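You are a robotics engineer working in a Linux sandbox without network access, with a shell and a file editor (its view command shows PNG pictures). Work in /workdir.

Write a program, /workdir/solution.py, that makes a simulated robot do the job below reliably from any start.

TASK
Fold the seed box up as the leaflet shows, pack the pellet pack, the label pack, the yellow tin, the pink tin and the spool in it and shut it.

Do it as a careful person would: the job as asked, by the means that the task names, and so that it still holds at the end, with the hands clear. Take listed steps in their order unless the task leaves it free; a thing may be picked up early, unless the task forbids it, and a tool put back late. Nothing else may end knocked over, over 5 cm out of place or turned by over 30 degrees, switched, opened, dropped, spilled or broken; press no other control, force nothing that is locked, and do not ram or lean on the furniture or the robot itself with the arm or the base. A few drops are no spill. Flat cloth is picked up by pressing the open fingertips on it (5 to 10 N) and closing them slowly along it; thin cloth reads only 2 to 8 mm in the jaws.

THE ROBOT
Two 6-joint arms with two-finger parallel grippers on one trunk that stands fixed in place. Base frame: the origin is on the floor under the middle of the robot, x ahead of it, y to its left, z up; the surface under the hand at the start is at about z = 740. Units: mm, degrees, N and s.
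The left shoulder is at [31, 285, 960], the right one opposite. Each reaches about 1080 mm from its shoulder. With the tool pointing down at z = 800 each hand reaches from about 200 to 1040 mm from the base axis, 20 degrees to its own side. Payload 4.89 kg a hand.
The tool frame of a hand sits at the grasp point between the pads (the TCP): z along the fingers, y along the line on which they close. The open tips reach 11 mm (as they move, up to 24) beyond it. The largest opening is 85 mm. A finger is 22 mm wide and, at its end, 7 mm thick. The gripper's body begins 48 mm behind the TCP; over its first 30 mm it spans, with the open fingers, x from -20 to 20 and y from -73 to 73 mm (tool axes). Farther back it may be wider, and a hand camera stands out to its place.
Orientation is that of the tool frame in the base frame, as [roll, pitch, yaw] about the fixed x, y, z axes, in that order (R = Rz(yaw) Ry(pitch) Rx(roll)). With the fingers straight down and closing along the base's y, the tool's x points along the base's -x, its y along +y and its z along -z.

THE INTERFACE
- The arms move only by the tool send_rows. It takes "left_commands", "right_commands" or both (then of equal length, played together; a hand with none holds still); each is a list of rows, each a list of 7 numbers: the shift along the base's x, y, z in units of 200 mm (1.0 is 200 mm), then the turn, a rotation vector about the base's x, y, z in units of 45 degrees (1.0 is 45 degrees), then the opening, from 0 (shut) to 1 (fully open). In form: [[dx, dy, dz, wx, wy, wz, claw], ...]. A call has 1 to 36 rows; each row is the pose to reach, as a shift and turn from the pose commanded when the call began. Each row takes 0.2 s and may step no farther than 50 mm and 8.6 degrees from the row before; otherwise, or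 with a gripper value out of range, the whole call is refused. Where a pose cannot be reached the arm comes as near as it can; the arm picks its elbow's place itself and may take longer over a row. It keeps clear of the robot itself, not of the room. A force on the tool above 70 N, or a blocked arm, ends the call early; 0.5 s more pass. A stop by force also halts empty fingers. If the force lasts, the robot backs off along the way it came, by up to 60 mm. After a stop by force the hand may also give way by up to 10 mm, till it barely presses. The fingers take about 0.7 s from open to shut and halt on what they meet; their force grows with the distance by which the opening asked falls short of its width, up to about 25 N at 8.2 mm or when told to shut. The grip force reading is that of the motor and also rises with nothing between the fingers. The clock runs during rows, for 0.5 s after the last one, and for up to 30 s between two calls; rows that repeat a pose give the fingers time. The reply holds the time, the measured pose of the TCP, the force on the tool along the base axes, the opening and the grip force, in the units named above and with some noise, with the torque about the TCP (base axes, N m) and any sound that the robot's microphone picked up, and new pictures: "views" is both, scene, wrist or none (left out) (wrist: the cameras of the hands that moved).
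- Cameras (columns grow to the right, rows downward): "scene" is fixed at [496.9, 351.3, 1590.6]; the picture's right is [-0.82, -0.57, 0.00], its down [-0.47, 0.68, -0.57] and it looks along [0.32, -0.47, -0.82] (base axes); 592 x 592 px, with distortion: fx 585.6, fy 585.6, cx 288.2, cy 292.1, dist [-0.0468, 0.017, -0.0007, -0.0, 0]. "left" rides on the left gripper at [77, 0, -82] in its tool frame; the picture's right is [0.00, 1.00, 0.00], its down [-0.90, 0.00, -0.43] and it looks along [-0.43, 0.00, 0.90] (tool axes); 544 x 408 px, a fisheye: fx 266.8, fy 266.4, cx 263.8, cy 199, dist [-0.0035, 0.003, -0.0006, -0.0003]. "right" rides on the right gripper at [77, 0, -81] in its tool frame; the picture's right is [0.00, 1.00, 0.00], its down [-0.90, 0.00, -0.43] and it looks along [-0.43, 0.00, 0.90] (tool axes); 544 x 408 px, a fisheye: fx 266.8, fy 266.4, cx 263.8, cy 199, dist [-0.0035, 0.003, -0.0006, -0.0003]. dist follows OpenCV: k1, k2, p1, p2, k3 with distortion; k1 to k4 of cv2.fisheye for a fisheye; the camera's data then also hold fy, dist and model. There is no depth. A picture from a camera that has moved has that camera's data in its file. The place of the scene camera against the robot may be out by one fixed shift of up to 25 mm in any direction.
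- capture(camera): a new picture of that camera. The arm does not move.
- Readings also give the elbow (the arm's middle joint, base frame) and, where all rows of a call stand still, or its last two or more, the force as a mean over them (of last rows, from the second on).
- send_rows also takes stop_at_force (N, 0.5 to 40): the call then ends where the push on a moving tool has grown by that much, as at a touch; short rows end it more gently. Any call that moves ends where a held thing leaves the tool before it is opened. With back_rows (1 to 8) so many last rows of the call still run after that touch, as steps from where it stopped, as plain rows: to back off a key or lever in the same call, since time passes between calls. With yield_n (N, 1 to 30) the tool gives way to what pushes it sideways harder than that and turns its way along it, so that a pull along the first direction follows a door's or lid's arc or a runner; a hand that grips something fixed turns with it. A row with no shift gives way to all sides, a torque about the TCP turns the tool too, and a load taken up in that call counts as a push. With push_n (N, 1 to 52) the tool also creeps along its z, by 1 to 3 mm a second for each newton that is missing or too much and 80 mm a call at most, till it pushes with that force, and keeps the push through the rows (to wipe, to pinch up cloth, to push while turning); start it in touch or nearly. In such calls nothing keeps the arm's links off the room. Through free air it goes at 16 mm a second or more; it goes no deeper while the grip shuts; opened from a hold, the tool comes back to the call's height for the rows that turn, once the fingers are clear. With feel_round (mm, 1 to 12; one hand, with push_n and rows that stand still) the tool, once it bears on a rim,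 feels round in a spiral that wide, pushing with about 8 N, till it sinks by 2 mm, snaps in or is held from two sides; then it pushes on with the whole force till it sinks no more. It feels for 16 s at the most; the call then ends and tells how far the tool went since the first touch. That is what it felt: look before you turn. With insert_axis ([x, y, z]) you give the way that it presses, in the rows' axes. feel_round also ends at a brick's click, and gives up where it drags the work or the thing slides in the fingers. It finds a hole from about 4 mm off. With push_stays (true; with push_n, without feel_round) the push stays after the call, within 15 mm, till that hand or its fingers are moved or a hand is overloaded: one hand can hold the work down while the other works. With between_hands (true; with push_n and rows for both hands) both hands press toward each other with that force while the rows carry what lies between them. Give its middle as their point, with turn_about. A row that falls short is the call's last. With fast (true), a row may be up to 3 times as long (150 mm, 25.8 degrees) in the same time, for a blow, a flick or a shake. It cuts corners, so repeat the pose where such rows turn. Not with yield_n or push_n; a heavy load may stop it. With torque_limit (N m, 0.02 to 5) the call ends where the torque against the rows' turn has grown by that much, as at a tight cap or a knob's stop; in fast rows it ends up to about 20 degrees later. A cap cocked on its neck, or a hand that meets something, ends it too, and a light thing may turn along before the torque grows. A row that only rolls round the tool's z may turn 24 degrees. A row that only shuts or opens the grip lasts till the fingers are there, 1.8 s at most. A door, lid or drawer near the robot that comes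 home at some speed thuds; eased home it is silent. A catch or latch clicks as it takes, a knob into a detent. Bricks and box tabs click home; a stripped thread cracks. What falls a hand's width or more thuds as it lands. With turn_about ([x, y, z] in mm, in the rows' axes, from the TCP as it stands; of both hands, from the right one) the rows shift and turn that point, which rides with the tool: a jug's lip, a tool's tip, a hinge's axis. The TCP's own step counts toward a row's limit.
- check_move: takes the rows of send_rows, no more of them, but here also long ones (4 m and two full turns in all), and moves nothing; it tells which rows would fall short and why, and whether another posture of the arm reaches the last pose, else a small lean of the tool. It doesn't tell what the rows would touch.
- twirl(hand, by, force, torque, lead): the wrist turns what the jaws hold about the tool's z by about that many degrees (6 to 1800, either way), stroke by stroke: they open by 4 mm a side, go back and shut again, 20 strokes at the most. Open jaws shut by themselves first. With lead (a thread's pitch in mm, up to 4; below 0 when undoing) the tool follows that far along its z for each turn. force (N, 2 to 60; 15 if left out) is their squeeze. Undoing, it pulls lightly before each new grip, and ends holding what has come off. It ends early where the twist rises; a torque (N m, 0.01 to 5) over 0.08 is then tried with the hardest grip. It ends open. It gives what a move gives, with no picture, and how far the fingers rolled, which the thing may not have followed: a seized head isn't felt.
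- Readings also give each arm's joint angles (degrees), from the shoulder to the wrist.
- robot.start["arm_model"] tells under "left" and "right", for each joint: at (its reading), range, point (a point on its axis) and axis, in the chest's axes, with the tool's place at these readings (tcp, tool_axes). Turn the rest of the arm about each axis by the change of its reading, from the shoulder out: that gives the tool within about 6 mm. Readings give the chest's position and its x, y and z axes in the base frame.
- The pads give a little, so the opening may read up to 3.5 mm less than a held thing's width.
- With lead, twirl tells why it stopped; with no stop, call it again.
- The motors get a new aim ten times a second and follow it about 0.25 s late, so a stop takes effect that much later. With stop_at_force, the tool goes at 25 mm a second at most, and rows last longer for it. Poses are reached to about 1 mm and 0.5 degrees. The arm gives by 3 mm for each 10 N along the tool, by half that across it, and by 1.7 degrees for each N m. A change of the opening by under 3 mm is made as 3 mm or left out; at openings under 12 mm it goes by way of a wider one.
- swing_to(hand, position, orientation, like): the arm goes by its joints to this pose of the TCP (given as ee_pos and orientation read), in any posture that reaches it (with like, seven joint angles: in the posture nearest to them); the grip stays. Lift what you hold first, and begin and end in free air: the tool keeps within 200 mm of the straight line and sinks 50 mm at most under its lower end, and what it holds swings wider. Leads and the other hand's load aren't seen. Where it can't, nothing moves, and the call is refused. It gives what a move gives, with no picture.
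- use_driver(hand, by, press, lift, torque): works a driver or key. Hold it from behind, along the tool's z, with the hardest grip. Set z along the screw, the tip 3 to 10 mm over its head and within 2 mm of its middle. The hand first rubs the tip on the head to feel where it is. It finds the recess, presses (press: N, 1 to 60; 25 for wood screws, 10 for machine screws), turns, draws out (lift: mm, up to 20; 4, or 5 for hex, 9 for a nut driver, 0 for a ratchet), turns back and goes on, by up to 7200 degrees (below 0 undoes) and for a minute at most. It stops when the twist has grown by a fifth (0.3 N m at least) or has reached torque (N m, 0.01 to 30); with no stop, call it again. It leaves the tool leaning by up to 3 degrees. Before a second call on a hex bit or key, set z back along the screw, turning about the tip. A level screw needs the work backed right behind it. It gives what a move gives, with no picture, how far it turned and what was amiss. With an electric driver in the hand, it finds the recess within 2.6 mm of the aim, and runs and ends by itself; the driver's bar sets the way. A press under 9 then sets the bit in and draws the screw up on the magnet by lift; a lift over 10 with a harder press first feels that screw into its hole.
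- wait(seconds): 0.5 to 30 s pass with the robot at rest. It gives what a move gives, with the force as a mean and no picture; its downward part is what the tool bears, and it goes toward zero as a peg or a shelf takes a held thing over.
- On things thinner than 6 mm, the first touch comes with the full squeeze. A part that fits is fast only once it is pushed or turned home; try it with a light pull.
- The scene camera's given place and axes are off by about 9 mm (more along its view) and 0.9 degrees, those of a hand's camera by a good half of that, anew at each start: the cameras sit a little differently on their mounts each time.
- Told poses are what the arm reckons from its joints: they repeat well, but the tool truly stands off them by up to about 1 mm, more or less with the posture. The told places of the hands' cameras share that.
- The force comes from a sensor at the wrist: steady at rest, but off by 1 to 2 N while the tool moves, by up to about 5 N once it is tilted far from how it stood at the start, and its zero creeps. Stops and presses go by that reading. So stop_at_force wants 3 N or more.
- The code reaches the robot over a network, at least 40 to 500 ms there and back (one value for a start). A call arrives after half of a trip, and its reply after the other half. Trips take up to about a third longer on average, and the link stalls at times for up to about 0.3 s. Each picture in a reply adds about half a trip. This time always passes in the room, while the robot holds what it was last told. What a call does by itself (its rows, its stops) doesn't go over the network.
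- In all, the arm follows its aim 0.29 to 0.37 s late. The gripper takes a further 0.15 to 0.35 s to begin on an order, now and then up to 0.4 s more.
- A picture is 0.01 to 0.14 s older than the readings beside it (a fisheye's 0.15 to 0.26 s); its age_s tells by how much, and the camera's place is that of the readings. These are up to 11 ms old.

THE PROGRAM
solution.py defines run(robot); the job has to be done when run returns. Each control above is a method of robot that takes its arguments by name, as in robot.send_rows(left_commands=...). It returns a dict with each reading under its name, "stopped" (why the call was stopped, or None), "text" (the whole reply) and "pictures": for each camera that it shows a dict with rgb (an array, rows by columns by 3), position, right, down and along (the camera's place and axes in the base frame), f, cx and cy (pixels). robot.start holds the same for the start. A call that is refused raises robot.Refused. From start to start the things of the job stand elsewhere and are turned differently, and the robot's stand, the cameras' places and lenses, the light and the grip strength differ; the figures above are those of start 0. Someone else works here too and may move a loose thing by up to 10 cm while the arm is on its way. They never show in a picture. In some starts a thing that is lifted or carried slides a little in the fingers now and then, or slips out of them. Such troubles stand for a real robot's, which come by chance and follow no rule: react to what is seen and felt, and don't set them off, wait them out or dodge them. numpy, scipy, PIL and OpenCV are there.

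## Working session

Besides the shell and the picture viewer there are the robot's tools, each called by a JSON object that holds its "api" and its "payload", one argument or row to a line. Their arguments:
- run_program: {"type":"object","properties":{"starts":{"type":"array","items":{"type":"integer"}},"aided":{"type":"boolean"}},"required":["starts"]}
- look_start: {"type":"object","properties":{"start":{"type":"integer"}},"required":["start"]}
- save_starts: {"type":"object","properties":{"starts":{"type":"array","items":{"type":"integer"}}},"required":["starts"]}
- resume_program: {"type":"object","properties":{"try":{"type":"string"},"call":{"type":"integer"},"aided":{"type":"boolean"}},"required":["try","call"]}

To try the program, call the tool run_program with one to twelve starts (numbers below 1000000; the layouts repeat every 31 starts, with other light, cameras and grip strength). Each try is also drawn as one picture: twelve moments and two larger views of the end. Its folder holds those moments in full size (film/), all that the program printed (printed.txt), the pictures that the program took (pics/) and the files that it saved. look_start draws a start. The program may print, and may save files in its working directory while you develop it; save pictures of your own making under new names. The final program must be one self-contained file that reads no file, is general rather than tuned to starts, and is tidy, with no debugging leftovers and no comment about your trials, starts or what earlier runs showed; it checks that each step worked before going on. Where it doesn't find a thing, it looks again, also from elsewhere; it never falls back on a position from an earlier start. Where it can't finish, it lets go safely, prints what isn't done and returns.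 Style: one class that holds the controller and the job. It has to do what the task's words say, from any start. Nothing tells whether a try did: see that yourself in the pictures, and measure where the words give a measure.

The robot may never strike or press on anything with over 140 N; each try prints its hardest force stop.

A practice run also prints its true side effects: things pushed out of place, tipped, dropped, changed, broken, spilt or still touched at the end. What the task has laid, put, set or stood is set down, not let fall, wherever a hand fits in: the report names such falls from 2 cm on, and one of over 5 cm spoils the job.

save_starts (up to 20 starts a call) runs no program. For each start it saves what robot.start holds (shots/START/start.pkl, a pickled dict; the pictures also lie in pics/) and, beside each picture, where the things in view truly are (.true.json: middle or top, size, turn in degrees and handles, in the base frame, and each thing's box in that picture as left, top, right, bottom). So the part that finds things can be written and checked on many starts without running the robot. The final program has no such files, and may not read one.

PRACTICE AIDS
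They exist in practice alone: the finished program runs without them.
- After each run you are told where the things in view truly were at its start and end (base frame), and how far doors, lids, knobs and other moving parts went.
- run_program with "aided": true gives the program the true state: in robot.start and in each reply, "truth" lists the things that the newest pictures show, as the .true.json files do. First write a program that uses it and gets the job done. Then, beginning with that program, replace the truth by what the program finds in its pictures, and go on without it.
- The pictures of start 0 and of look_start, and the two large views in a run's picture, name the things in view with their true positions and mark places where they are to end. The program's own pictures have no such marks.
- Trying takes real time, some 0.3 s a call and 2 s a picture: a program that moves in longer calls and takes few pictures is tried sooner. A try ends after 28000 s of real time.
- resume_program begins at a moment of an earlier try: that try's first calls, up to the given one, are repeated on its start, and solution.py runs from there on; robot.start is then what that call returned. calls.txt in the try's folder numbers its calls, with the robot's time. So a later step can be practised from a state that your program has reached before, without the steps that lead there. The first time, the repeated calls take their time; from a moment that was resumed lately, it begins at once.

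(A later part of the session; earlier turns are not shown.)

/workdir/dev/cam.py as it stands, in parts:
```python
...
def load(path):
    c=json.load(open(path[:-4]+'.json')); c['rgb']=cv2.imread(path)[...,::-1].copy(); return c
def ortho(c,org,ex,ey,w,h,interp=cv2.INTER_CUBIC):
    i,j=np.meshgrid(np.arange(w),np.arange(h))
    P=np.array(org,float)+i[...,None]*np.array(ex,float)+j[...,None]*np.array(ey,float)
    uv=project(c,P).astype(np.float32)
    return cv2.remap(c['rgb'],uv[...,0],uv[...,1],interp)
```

View /workdir/m0.png

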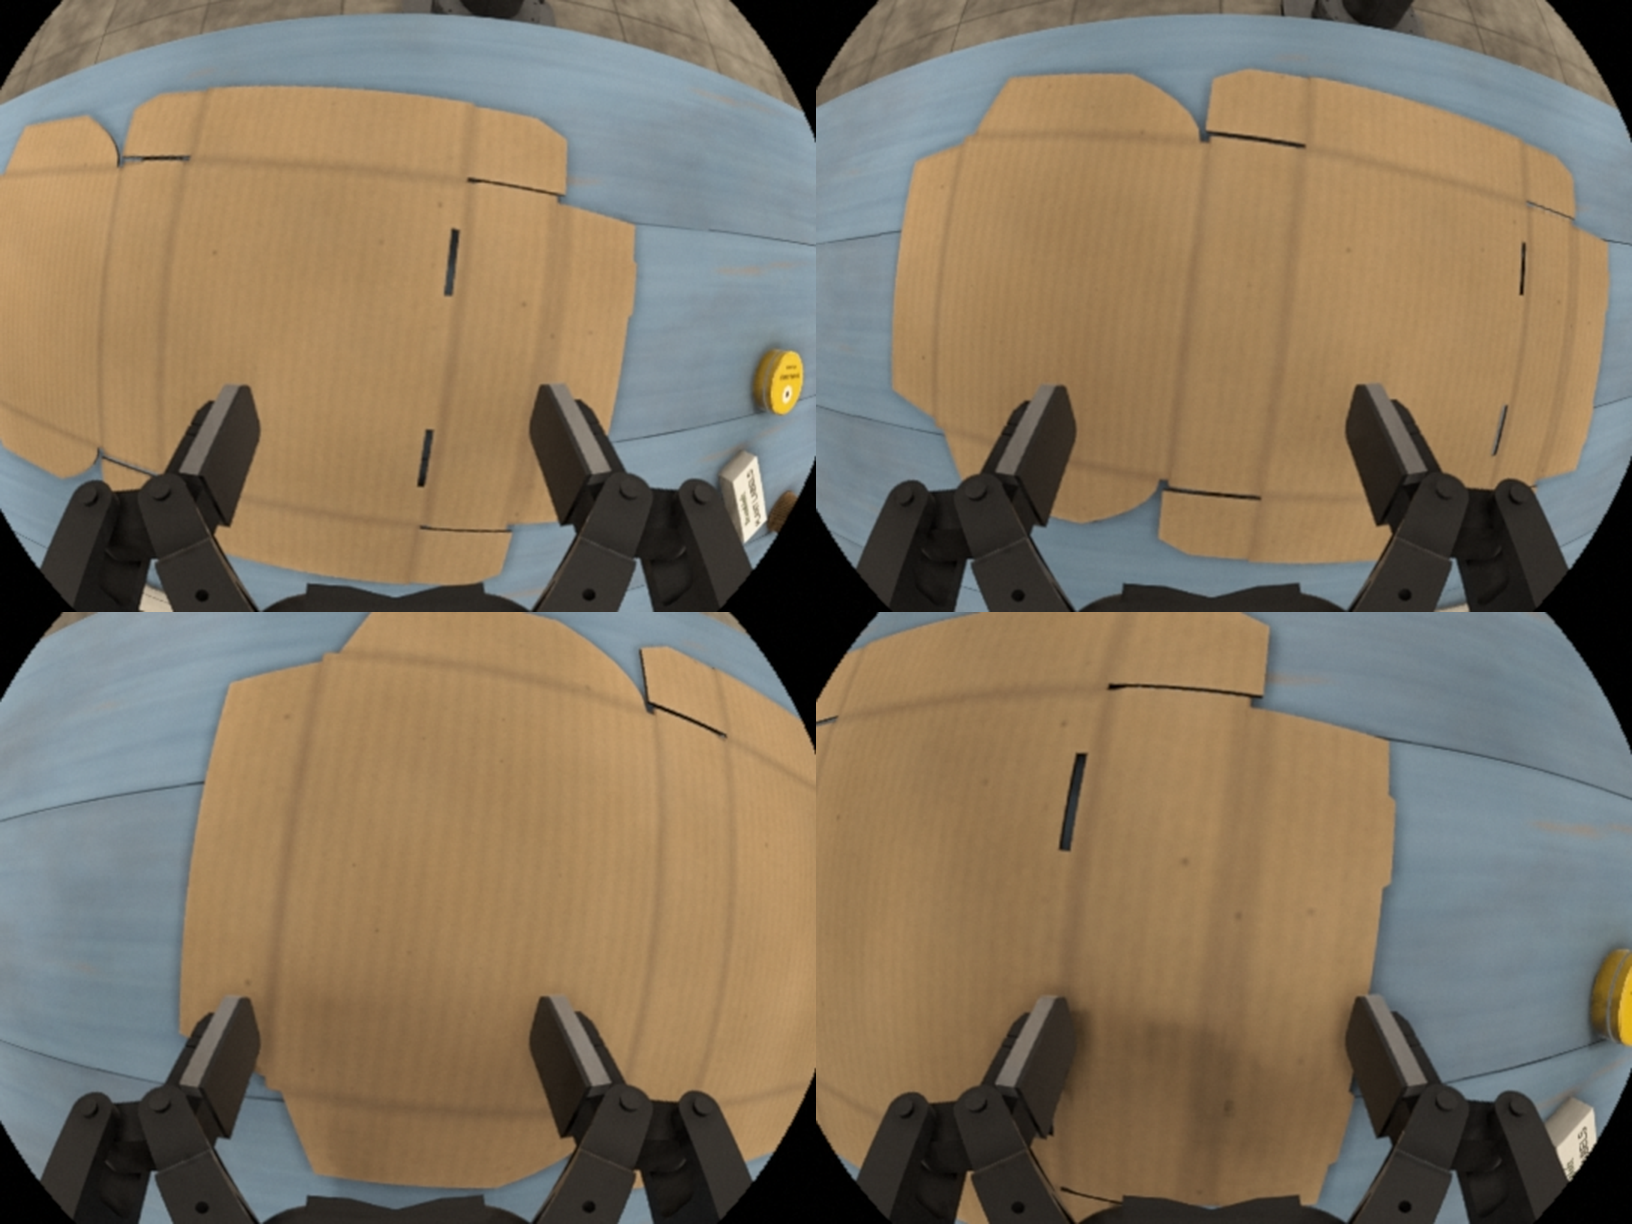

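View /workdir/m1.png

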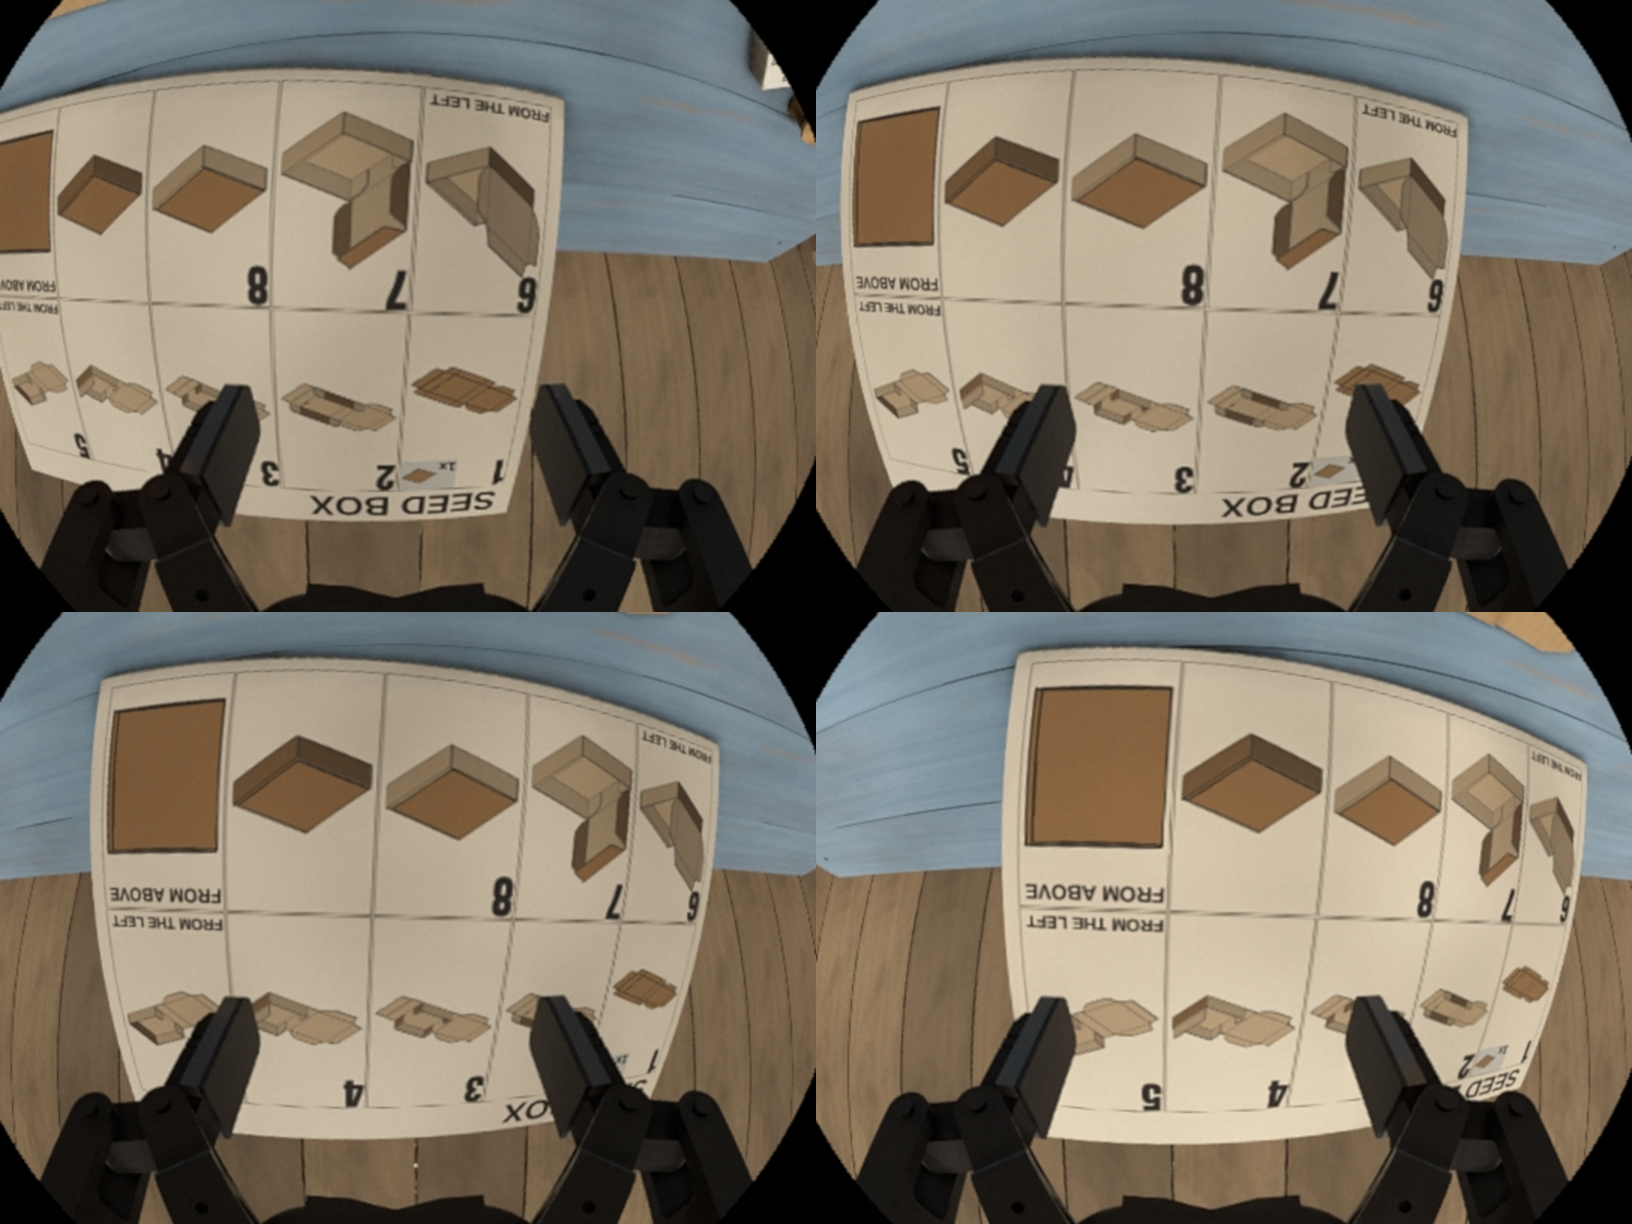

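```bash
cd /workdir/dev; cat > o1.py <<'EOF'
from cam import *
from PIL import Image, ImageDraw
a=np.radians(173.0); ex=np.array([np.cos(a),np.sin(a),0]); ey=np.array([-np.sin(a),np.cos(a),0]); o=np.array([803,-305,743.])
S=2.8
ims=[]
for n in ['001','002']:
    c=load(f'../runs/003_start0/pics/{n}_right.png')
    im=ortho(c,o+ey*(-210)+ex*170,ey/S,-ex/S,int(570*S),int(340*S))
    ims.append(im)
im=ims[1].copy(); im[:,:int(210*S)]=ims[0][:,:int(210*S)]
I=Image.fromarray(im); d=ImageDraw.Draw(I)
for y in range(-200,361,20):
    d.line([((y+210)*S,0),((y+210)*S,10)],fill='red'); d.text(((y+210)*S-8,12),str(y),fill='black')
for x in range(-160,161,20):
    d.line([(0,(170-x)*S),(10,(170-x)*S)],fill='red'); d.text((12,(170-x)*S-5),str(x),fill='black')
I.save('../m0.png')
EOF
python3 o1.py
```

```text
(no output)
```

View /workdir/m0.png

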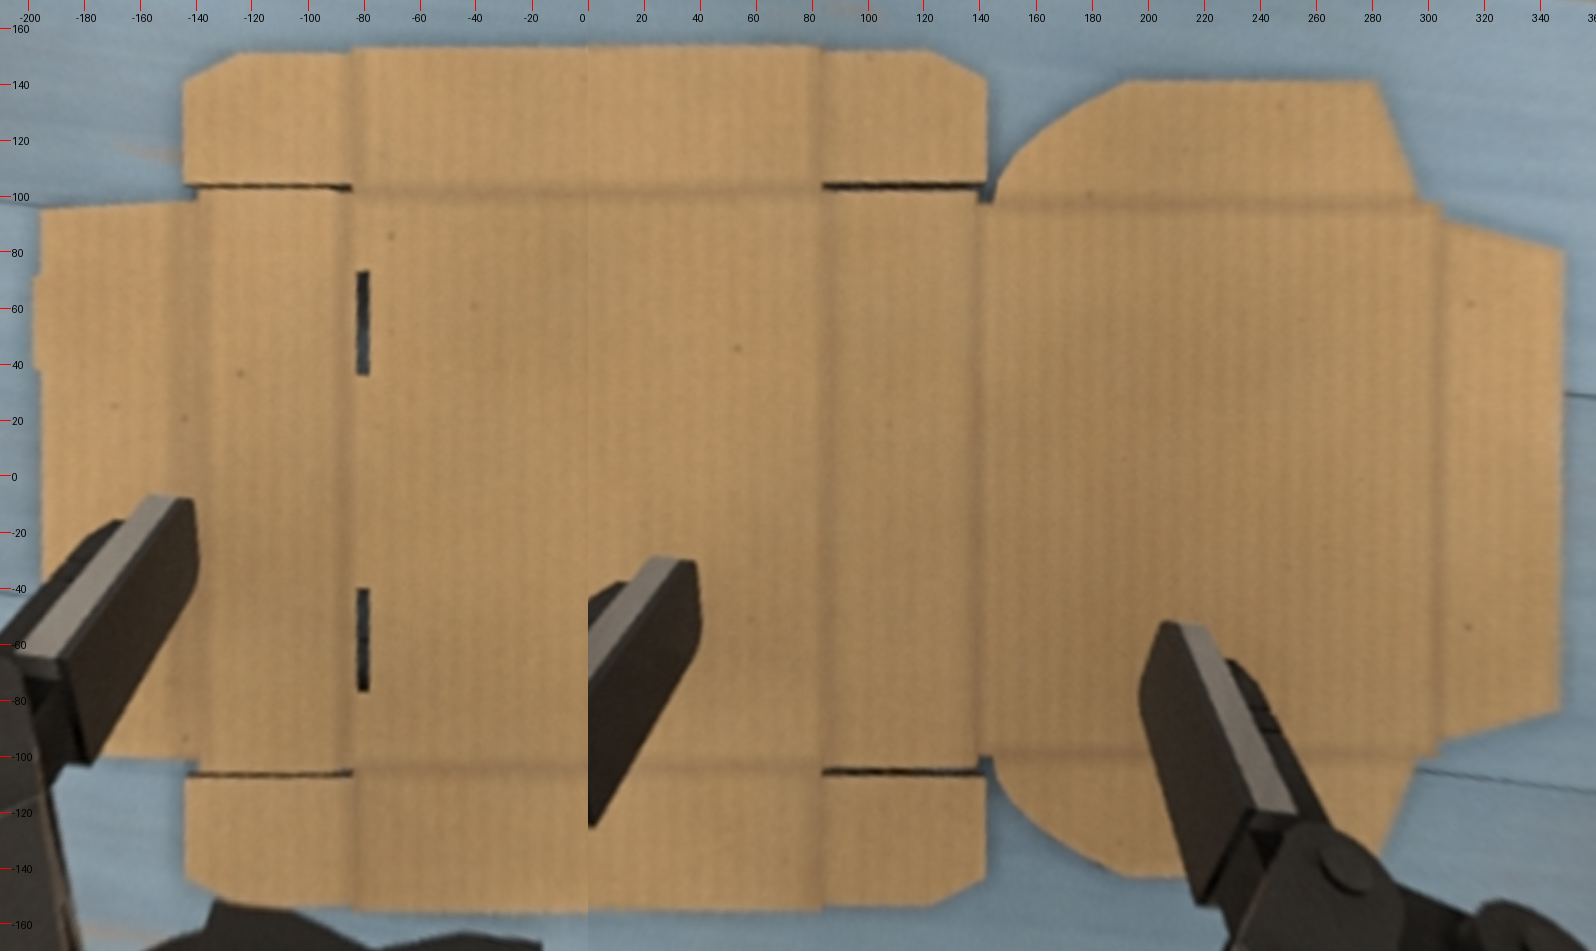

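View /workdir/runs/003_start0/film.png

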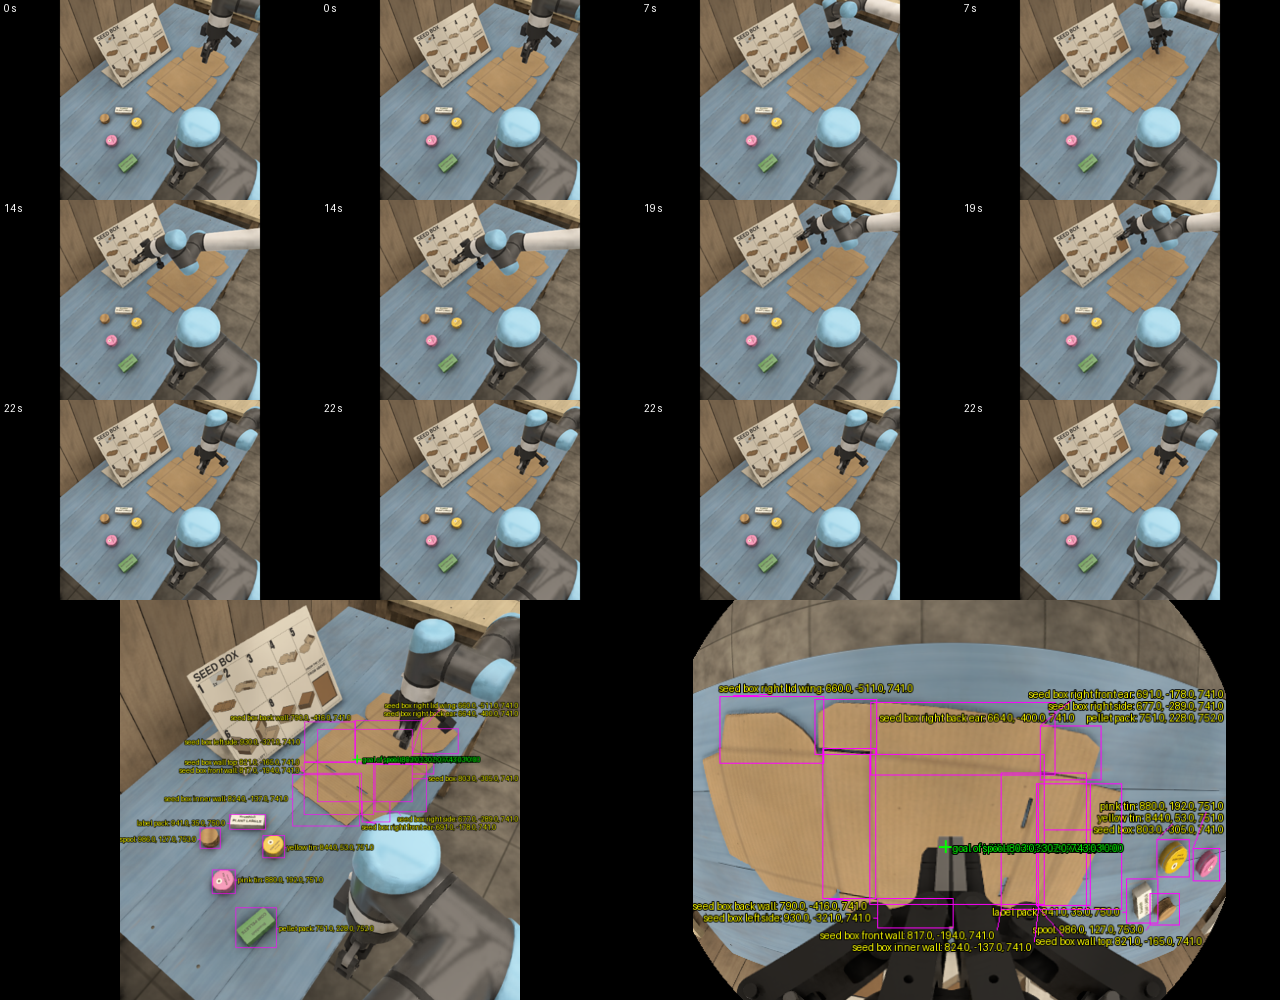

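```bash
cd /workdir/dev; cat > lib0.py <<'EOF'
import numpy as np
from scipy.spatial.transform import Rotation as Rot
np.set_printoptions(precision=1, suppress=True, linewidth=200)
HANDS = ('left', 'right')
def unit(v):
    v = np.array(v, float); return v/np.linalg.norm(v)
def frame(z, x):
    z = unit(z); x = np.array(x, float); x = unit(x - z*(x@z))
    return np.c_[x, np.cross(z, x), z]
def rotv(v):
    return Rot.from_rotvec(np.array(v, float), degrees=True).as_matrix()
def reach(g):
    """how far tips reach beyond tcp at opening g mm"""
    return 24 - 13*(g/85.)**2
class P:
    def __init__(s, p, R, g): s.p=np.array(p,float); s.R=np.array(R,float); s.g=g
    def __add__(s, d): return P(s.p+np.array(d,float), s.R, s.g)
    def grip(s, g): return P(s.p, s.R, g)
def lerp(a, b, step=40, turn=7.5):
    w = Rot.from_matrix(b.R@a.R.T).as_rotvec(degrees=True)
    n = int(np.ceil(max(np.linalg.norm(b.p-a.p)/step, np.linalg.norm(w)/turn, 1)))
    return [P(a.p+(b.p-a.p)*i/n, rotv(w*i/n)@a.R, b.g) for i in range(1, n+1)]
class Rig:
    def __init__(s, robot):
        s.robot = robot; s.r = robot.start; s.n = 0
        s.cmd = {h: s.meas(h) for h in HANDS}
        for h in HANDS:
            if s.cmd[h].g < 2: s.cmd[h].g = 0
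        s.truth = {}
        s.see()
    def see(s):
        t = s.r.get('truth') or []
        s.seen = {x['name'].replace('seed box ', ''): x for x in t}
        s.truth.update(s.seen)
    def box(s):
        b = s.truth['seed box']; s.o = np.array(b['centre'], float); s.o[2] = 740; s.B = rotv([0,0,b['yaw']])
    def W(s, p): return s.o + s.B@np.array(p, float)
    def L(s, p): return s.B.T@(np.array(p, float)-s.o)
    def meas(s, h):
        return P(s.r[h+'_ee_pos'], Rot.from_euler('xyz', s.r[h+'_orientation'], degrees=True).as_matrix(), min(85,s.r[h+'_gripper_width']))
    def force(s, h):
        return np.array(s.r.get(h+'_mean force') or s.r[h+'_ft_force'])
    def path(s, h, ways, step=40, turn=7.5):
        out = []; a = s.cmd[h]
        for b in ways:
            out += lerp(a, b, step, turn); a = b
        return out
    def play(s, tag='', hold=0, views=None, left=None, right=None, **kw):
        seq = {h: list(v) for h, v in (('left', left), ('right', right)) if v}
        n = max(map(len, seq.values())) + hold
        for v in seq.values(): v += [v[-1]]*(n-len(v))
        for i in range(0, n, 36):
            args = dict(kw)
            for h, v in seq.items():
                c = s.cmd[h]
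                args[h+'_commands'] = [[*map(float,(q.p-c.p)/200), *map(float,Rot.from_matrix(q.R@c.R.T).as_rotvec(degrees=True)/45), float(np.clip(q.g/85,0,1))] for q in v[i:i+36]]
            if views and i+36 >= n: args['views'] = views
            s.r = s.robot.send_rows(**args); s.n += 1
            for h, v in seq.items(): s.cmd[h] = v[min(i+35, n-1)]
            if s.r['stopped']:
                for h in seq: s.cmd[h] = s.meas(h).grip(s.cmd[h].g)
                break
        s.see(); s.log(tag, seq)
        return s.r['stopped']
    def go(s, h, *ways, step=40, turn=7.5, **kw):
        return s.play(**{h: s.path(h, ways, step, turn)}, **kw)
    def tip(s, h, cmd=False):
        m = s.cmd[h] if cmd else s.meas(h); return m.p + m.R[:,2]*reach(m.g)
    def at(s, tip, z, x, g=0):
        """pose with tip centre at box point, tool z and x in box axes"""
        R = s.B@frame(z, x); return P(s.W(tip)-R[:,2]*reach(g), R, g)
    def log(s, tag, hands=HANDS):
        t = f'#{s.n} {tag} t={s.r["time_s"]:.0f}'
        for h in hands:
            m = s.meas(h); e = s.B.T@(m.p-s.cmd[h].p)
            ang = np.linalg.norm(Rot.from_matrix(m.R@s.cmd[h].R.T).as_rotvec(degrees=True))
            t += f' | {h[0].upper()} tip{s.L(s.tip(h))} e{e} {ang:.1f}d F{s.B.T@s.force(h)} g{m.g:.1f}'
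        if s.r['stopped']: t += ' STOP '+str(s.r['stopped'])
        known = ('time_s','left_','right_','chest','left joints','right joints')
        extra = [l for l in s.r['text'].split('\n') if not l.startswith(known)]
        if extra: t += ' >> '+' / '.join(extra)[:300]
        print(t)
        if s.r.get('pictures'): s.angles()
    def angles(s):
        ab = lambda n: ''.join(w[0] for w in n.split()).upper() if ' ' in n else n
        b = s.seen.get('seed box')
        print('      ', ' '.join(f'{ab(n)}={x["now"]:.0f}' for n, x in sorted(s.seen.items()) if 'now' in x), ('box', b['centre'], b['yaw'], b['tilt']) if b else '')
    def snap(s, cam='scene'):
        r = s.robot.capture(camera=cam); s.n += 1
        s.r = {**s.r, **{k:v for k,v in r.items() if k in ('truth','pictures')}}; s.see(); s.angles()
        return r['pictures'][cam]
    def campose(s, c, along, down, g=85):
        Rc = frame(along, np.cross(down, along))
        Tc = np.c_[[0,1,0],[-.9022,0,-.4312],[-.4312,0,.9022]]
        R = Rot.from_matrix(Rc@Tc.T).as_matrix()
        return P(np.array(c)-R@np.array([77,0,-82.]), R, g)
EOF
cat > mk.sh <<'EOF'
#!/bin/bash
cd /workdir/dev; cat lib0.py "$@" > ../solution.py
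EOF
chmod +x mk.sh
cat > e1.py <<'EOF'
def run(robot):
    s = Rig(robot); s.box()
    dn = frame([0,0,-1],[-1,0,0])
    s.play('a', hold=3, right=s.path('right',[P([650,-150,950],dn,85)]), left=s.path('left',[s.campose([650,130,1000],[0,-1,0],[0,0,1],85)]), views=None)
    s.snap('left')
    s.go('right', P([650,-150,950],frame([0,0,-1],[0,-1,0]),85), hold=3); s.snap('left')
    s.go('right', P([650,-150,950],frame([0,0,-1],[0,-1,0]),40), hold=5); s.snap('left')
    s.go('right', P([650,-150,950],frame([0,0,-1],[0,-1,0]),0), hold=5); s.snap('left')
    print(robot.check_move(left_commands=[[2,-2,-1,0,0,0,1]])['text'])
    s.go('left', s.cmd['left']+[0,150,0])
    s.go('right', P([600,-400,800],dn,0), P([620,-150,775],dn,0))
    for g in (0,20,40,60,85):
        s.go('right', P([620,-150,770],dn,g), hold=5)
        s.go('right', P([620,-150,745],dn,g), stop_at_force=5, step=2, hold=2)
        print(s.r['right_ee_pos'])
        s.go('right', s.cmd['right'], hold=3)
        print(s.r['right_ee_pos'])
        s.go('right', P([620,-150,770],dn,g))
    print(s.r['text']); print(list(s.r))
EOF
./mk.sh e1.py
```

```text
(no output)
```

{"api": "run_program", "payload": {
  "starts": [0],
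  "aided": true
}}

```text
start 0: the program ran to its end; ended at 54 s after 31 calls; force stops 0; side effects: none; picture: runs/004_start0/film.png
truly, at the start (base frame, mm): seed box middle [803.0, -305.0, 741.0], turned 173.0 degrees; pellet pack middle [751.0, 228.0, 752.0], turned 78.0 degrees; seed box inside top [803.0, -307.0, 743.0], turned 173.0 degrees; label pack middle [941.0, 35.0, 750.0], turned -147.0 degrees; yellow tin middle [844.0, 53.0, 751.0], turned -93.0 degrees; pink tin middle [880.0, 192.0, 751.0], turned -31.0 degrees; spool middle [986.0, 127.0, 753.0], turned 134.0 degrees; seed box right side middle [677.0, -289.0, 741.0], turned to 0.0 degrees (shut 90.0, open 0.0); seed box right front ear middle [691.0, -178.0, 741.0], turned to -0.0 degrees (shut 90.0, open 0.0); seed box right back ear middle [664.0, -400.0, 741.0], turned to 0.0 degrees (shut 90.0, open 0.0); seed box front wall middle [817.0, -194.0, 741.0], turned to -0.0 degrees (shut 90.0, open 0.0); seed box wall top middle [821.0, -165.0, 741.0], turned to -0.0 degrees (shut 90.0, open 0.0); seed box back wall middle [790.0, -416.0, 741.0], turned to -0.0 degrees (shut 90.0, open 0.0); seed box inner wall middle [824.0, -137.0, 741.0], turned to -0.0 degrees (shut 90.0, open 0.0); seed box right lid wing middle [660.0, -511.0, 741.0], turned to 0.0 degrees (shut 90.0, open 0.0); seed box left side middle [930.0, -321.0, 741.0], turned to 0.0 degrees (shut 90.0, open 0.0)
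truly, at the end (base frame, mm): seed box middle [803.0, -305.0, 741.0], turned 173.0 degrees; pellet pack middle [751.0, 228.0, 752.0], turned 78.0 degrees; seed box inside top [803.0, -307.0, 743.0], turned 173.0 degrees; label pack middle [941.0, 35.0, 750.0], turned -147.0 degrees; yellow tin middle [844.0, 53.0, 751.0], turned -93.0 degrees; pink tin middle [880.0, 192.0, 751.0], turned -31.0 degrees; spool middle [986.0, 127.0, 753.0], turned 134.0 degrees; seed box right front ear middle [691.0, -178.0, 741.0], turned to -0.0 degrees (shut 90.0, open 0.0); seed box right side middle [677.0, -289.0, 741.0], turned to 0.0 degrees (shut 90.0, open 0.0); seed box wall top middle [821.0, -165.0, 741.0], turned to -0.0 degrees (shut 90.0, open 0.0); seed box front wall middle [817.0, -194.0, 741.0], turned to -0.0 degrees (shut 90.0, open 0.0); seed box inner wall middle [824.0, -137.0, 741.0], turned to -0.0 degrees (shut 90.0, open 0.0); seed box right back ear middle [664.0, -400.0, 741.0], turned to 0.0 degrees (shut 90.0, open 0.0); seed box back wall middle [790.0, -416.0, 741.0], turned to -0.0 degrees (shut 90.0, open 0.0); seed box left front ear middle [943.0, -209.0, 741.0], turned to -0.0 degrees (shut 90.0, open 0.0); seed box left side middle [930.0, -321.0, 741.0], turned to 0.0 degrees (shut 90.0, open 0.0)
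truly, parts that move: seed box right side turns from 90 (shut) to 0 (open) degrees: 0 at the start, 0 to 0 on the way, 0 at the end; seed box right front ear turns from 90 (shut) to 0 (open) degrees: -0 at the start, -0 to -0 on the way, -0 at the end; seed box right back ear turns from 90 (shut) to 0 (open) degrees: 0 at the start, 0 to 0 on the way, 0 at the end; seed box front wall turns from 90 (shut) to 0 (open) degrees: -0 at the start, -0 to -0 on the way, -0 at the end; seed box wall top turns from 90 (shut) to 0 (open) degrees: -0 at the start, -0 to -0 on the way, -0 at the end; seed box back wall turns from 90 (shut) to 0 (open) degrees: -0 at the start, -0 to -0 on the way, -0 at the end; seed box inner wall turns from 90 (shut) to 0 (open) degrees: -0 at the start, -0 to -0 on the way, -0 at the end; seed box right lid wing turns from 90 (shut) to 0 (open) degrees: 0 at the start, 0 to 0 on the way, 0 at the end
. 0.] 0.0d F[-0.2  0.1  0.7] g60.1 STOP stopped in row 9 (right hand): the force on the tool changed by as much as was asked; the commanded pose now lies on the row's line, as far along as the tool got >> stopped in row 9 (right hand): the force on the tool changed by as much as was asked; the commanded pose now lies on the row's line, as far along as the tool got
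[620.2, -150.5, 759.0]
#25  t=45 | R tip[ 200.4 -131.1    1.6] e[ 0.  -0.1  0.1] 0.1d F[-0.3  0.1  0.7] g60.1
[620.2, -150.4, 759.1]
#26  t=46 | R tip[ 200.9 -131.4   12.4] e[ 0.4  0.1 -0.1] 0.1d F[-0.1  0.2  0.2] g60.1
#27  t=48 | R tip[ 200.8 -131.4   18.9] e[0.3 0.1 0. ] 0.1d F[-0.1  0.5  0. ] g84.7
#28  t=51 | R tip[ 200.7 -131.3   -0.2] e[0. 0. 0.] 0.0d F[-0.1 -0.2  1. ] g85.0 STOP stopped in row 13 (right hand): the force on the tool changed by as much as was asked; the commanded pose now lies on the row's line, as far along as the tool got >> stopped in row 13 (right hand): the force on the tool changed by as much as was asked; the commanded pose now lies on the row's line, as far along as the tool got
[619.8, -150.2, 750.8]
#29  t=53 | R tip[ 200.7 -131.3   -0.1] e[0.  0.  0.1] 0.0d F[-0.2 -0.1  0.6] g85.0
[619.8, -150.2, 750.9]
#30  t=54 | R tip[ 200.6 -131.5   18.9] e[0.1 0.1 0. ] 0.1d F[-0.6  0.2 -0.2] g84.7
time_s: 53.8
left_ee_pos: [649.8, 172.7, 1034.6]
left_orientation: [-179.9, 64.5, 90.3]
left_ft_force: [3.9, -0.8, 0.4]
left_moment: [0.09, 0.22, -0.45]
left_gripper_width: 85.1
left_finger_force: 0.1
left_joint angles: [-10.3, 18.9, 0.0, 99.9, 98.4, 27.3, -112.7]
left_elbow: [197.1, 438.1, 1362.0]
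right_ee_pos: [619.9, -150.1, 770.0]
right_orientation: [179.9, 0.1, -180.0]
right_ft_force: [0.6, -0.3, -0.2]
right_moment: [0.05, 0.07, -0.02]
right_gripper_width: 84.7
right_finger_force: 0.1
right_joint angles: [13.3, 35.5, 0.0, 103.0, 138.7, 90.0, 13.2]
right_elbow: [298.8, -356.0, 1306.0]
right joints allow a turn about the tool's z of: [160.0, -180.0]
chest position: [-0.3, -0.1, 959.8]
chest axes: [[1.0, 0.0, 0.0001], [0.0, 1.0, 0.0], [-0.0001, 0.0, 1.0]]
['stopped', 'text', 'time_s', 'left_ee_pos', 'left_orientation', 'left_ft_force', 'left_moment', 'left_gripper_width', 'left_finger_force', 'left_joint angles', 'left_elbow', 'right_ee_pos', 'right_orientation', 'right_ft_force', 'right_moment', 'right_gripper_width', 'right_finger_force', 'right_joint angles', 'right_elbow', "right joints allow a turn about the tool's z of", 'chest position', 'chest axes', 'truth', 'pictures']
```

```bash
cd /workdir; sed 's/>>.*//; s/STOP.*/STOP/' runs/004_start0/printed.txt | head -60 | cut -c1-260; python3 -c "
import sys; sys.path.insert(0,'dev')
from cam import *
from PIL import Image, ImageDraw
import glob
f=sorted(glob.glob('runs/004_start0/pics/*left.png'))[1:]
print(f)
W=Image.new('RGB',(4*390,750))
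for i,p in enumerate(f[:4]):
    c=load(p); S=1.5
    im=Image.fromarray(ortho(c,[650-130,-150,950+400],[1/S,0,0],[0,0,-1/S],390,750)); d=ImageDraw.Draw(im)
    for z in range(-40,400,20): d.line([(0,(400-z)*S),(390,(400-z)*S)],fill=(255,0,0) if z%100==0 else (90,90,255)) if z%20==0 and z<260 else 0; d.text((2,(400-z)*S),str(z),fill='yellow')
    for x in range(-120,130,20): d.line([((130+x)*S,700),((130+x)*S,740)],fill='red'); d.text(((130+x)*S,738),str(x),fill='yellow')
    W.paste(im,(i*390,0))
W.save('m0.png')
"
```

```text
#1 a t=4 | L tip[ 190.2 -296.4  289.6] e[-0.4  0.5  0.2] 0.1d F[-3.9  0.1  0.3] g85.0 | R tip[ 170.7 -134.9  199. ] e[-0.   0.3  0. ] 0.1d F[ 0.2 -0.6 -0.7] g85.0
       BW=-0 FW=-0 IW=-0 LFE=-0 LS=0 RBE=0 RFE=-0 RS=0 WT=-0 ('box', [803.0, -305.0, 741.0], 173.0, 0)
#3  t=8 | R tip[ 170.8 -135.1  199.3] e[-0.   0.1  0.3] 0.2d F[-0.6 -0.2  0.4] g85.0
       BW=-0 FW=-0 IW=-0 LFE=-0 LS=0 RBE=0 RFE=-0 RS=0 WT=-0 ('box', [803.0, -305.0, 741.0], 173.0, 0)
#5  t=11 | R tip[ 170.8 -135.1  189.2] e[-0.   0.1  0.3] 0.2d F[-0.7 -0.3  0.5] g40.0
       BW=-0 FW=-0 IW=-0 LFE=-0 LS=0 RBE=0 RFE=-0 RS=0 WT=-0 ('box', [803.0, -305.0, 741.0], 173.0, 0)
#7  t=13 | R tip[ 170.8 -135.1  186.4] e[-0.   0.1  0.4] 0.2d F[-0.7 -0.3  0.4] g0.0
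       BW=-0 FW=-0 IW=-0 LFE=-0 LS=0 RBE=0 RFE=-0 RS=0 WT=-0 ('box', [803.0, -305.0, 741.0], 173.0, 0)
left hand would fall short: row 1 (row 1: joint 3 at its end (1 is at the shoulder); short by 261.0 mm and 0.0 degrees; no clear posture reaches the last pose from here)
#9  t=15 | L tip[ 209.3 -445.6  289.9] e[0.5 0.2 0.5] 0.4d F[-3.9  0.9 -0.2] g85.0
#10  t=20 | R tip[ 200.8 -131.7   11.3] e[ 0.3 -0.2  0.3] 0.1d F[-0.3  0.2 -0.6] g0.0
#11  t=22 | R tip[ 200.8 -131.5    6.4] e[0.3 0.  0.4] 0.1d F[-0.3  0.4 -0.3] g0.0
#12  t=23 | R tip[ 200.7 -131.7    0.1] e[0. 0. 0.] 0.0d F[-0.5 -0.7  1.4] g0.0 STOP
[619.8, -149.8, 764.1]
#13  t=25 | R tip[ 200.7 -131.7    0.1] e[0. 0. 0.] 0.0d F[-0.5 -0.6  1.1] g0.0
[619.8, -149.8, 764.1]
#14  t=26 | R tip[ 200.8 -131.5    5.5] e[ 0.3  0.  -0.5] 0.1d F[ 0.  -0.2 -0.2] g0.0
#15  t=28 | R tip[ 200.7 -131.5    6.2] e[ 0.2  0.  -0.5] 0.1d F[-0.2 -0.4 -0.2] g20.0
#16  t=30 | R tip[ 200.1 -131.3    0.8] e[0. 0. 0.] 0.0d F[ 0.1 -0.4  0.5] g20.0 STOP
[620.4, -150.3, 764.1]
#17  t=31 | R tip[ 200.2 -131.3    0.9] e[0.1 0.  0.1] 0.0d F[ 0.2 -0.3  0.1] g20.0
[620.3, -150.3, 764.2]
#18  t=32 | R tip[ 200.7 -132.     6.7] e[ 0.3 -0.5  0. ] 0.1d F[-0.1  0.3 -0.9] g20.0
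#19  t=34 | R tip[ 200.7 -132.     8.9] e[ 0.3 -0.5  0. ] 0.1d F[-0.3  0.4 -0.8] g40.0
#20  t=36 | R tip[ 200.8 -132.1    1.3] e[0. 0. 0.] 0.0d F[-0.7  0.4  1.1] g40.0 STOP
[619.8, -149.4, 762.4]
#21  t=38 | R tip[ 200.8 -132.1    1.3] e[0. 0. 0.] 0.0d F[-0.8  0.4  0.4] g40.0
[619.8, -149.4, 762.4]
#22  t=39 | R tip[ 200.7 -130.7    8.9] e[0.2 0.8 0. ] 0.1d F[-0.5 -0.3 -0.2] g40.0
#23  t=41 | R tip[ 200.7 -130.7   12.6] e[0.1 0.7 0.1] 0.4d F[-0.3 -0.1 -0.1] g60.1
#24  t=43 | R tip[ 200.3 -131.     1.5] e[0. 0. 0.] 0.0d F[-0.2  0.1  0.7] g60.1 STOP
[620.2, -150.5, 759.0]
#25  t=45 | R tip[ 200.4 -131.1    1.6] e[ 0.  -0.1  0.1] 0.1d F[-0.3  0.1  0.7] g60.1
[620.2, -150.4, 759.1]
#26  t=46 | R tip[ 200.9 -131.4   12.4] e[ 0.4  0.1 -0.1] 0.1d F[-0.1  0.2  0.2] g60.1
#27  t=48 | R tip[ 200.8 -131.4   18.9] e[0.3 0.1 0. ] 0.1d F[-0.1  0.5  0. ] g84.7
#28  t=51 | R tip[ 200.7 -131.3   -0.2] e[0. 0. 0.] 0.0d F[-0.1 -0.2  1. ] g85.0 STOP
[619.8, -150.2, 750.8]
#29  t=53 | R tip[ 200.7 -131.3   -0.1] e[0.  0.  0.1] 0.0d F[-0.2 -0.1  0.6] g85.0
[619.8, -150.2, 750.9]
#30  t=54 | R tip[ 200.6 -131.5   18.9] e[0.1 0.1 0. ] 0.1d F[-0.6  0.2 -0.2] g84.7
time_s: 53.8
left_ee_pos: [649.8, 172.7, 1034.6]
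left_orientation: [-179.9, 64.5, 90.3]
left_ft_force: [3.9, -0.8, 0.4]
left_moment: [0.09, 0.22, -0.45]
left_gripper_width: 85.1
left_finger_force: 0.1
left_joint angles: [-10.3, 18.9, 0.0, 99.9, 98.4, 27.3, -112.7]
left_elbow: [197.1, 438.1, 1362.0]
right_ee_pos: [619.9, -150.1, 770.0]
right_orientation: [179.9, 0.1, -180.0]
right_ft_force: [0.6, -0.3, -0.2]
right_moment: [0.05, 0.07, -0.02]
right_gripper_width: 84.7
right_finger_force: 0.1
right_joint angles: [13.3, 35.5, 0.0, 103.0, 138.7, 90.0, 13.2]
right_elbow: [298.8, -356.0, 1306.0]
right joints allow a turn about the tool's z of: [160.0, -180.0]
chest position: [-0.3, -0.1, 959.8]
['runs/004_start0/pics/002_left.png', 'runs/004_start0/pics/005_left.png', 'runs/004_start0/pics/007_left.png', 'runs/004_start0/pics/010_left.png']
```

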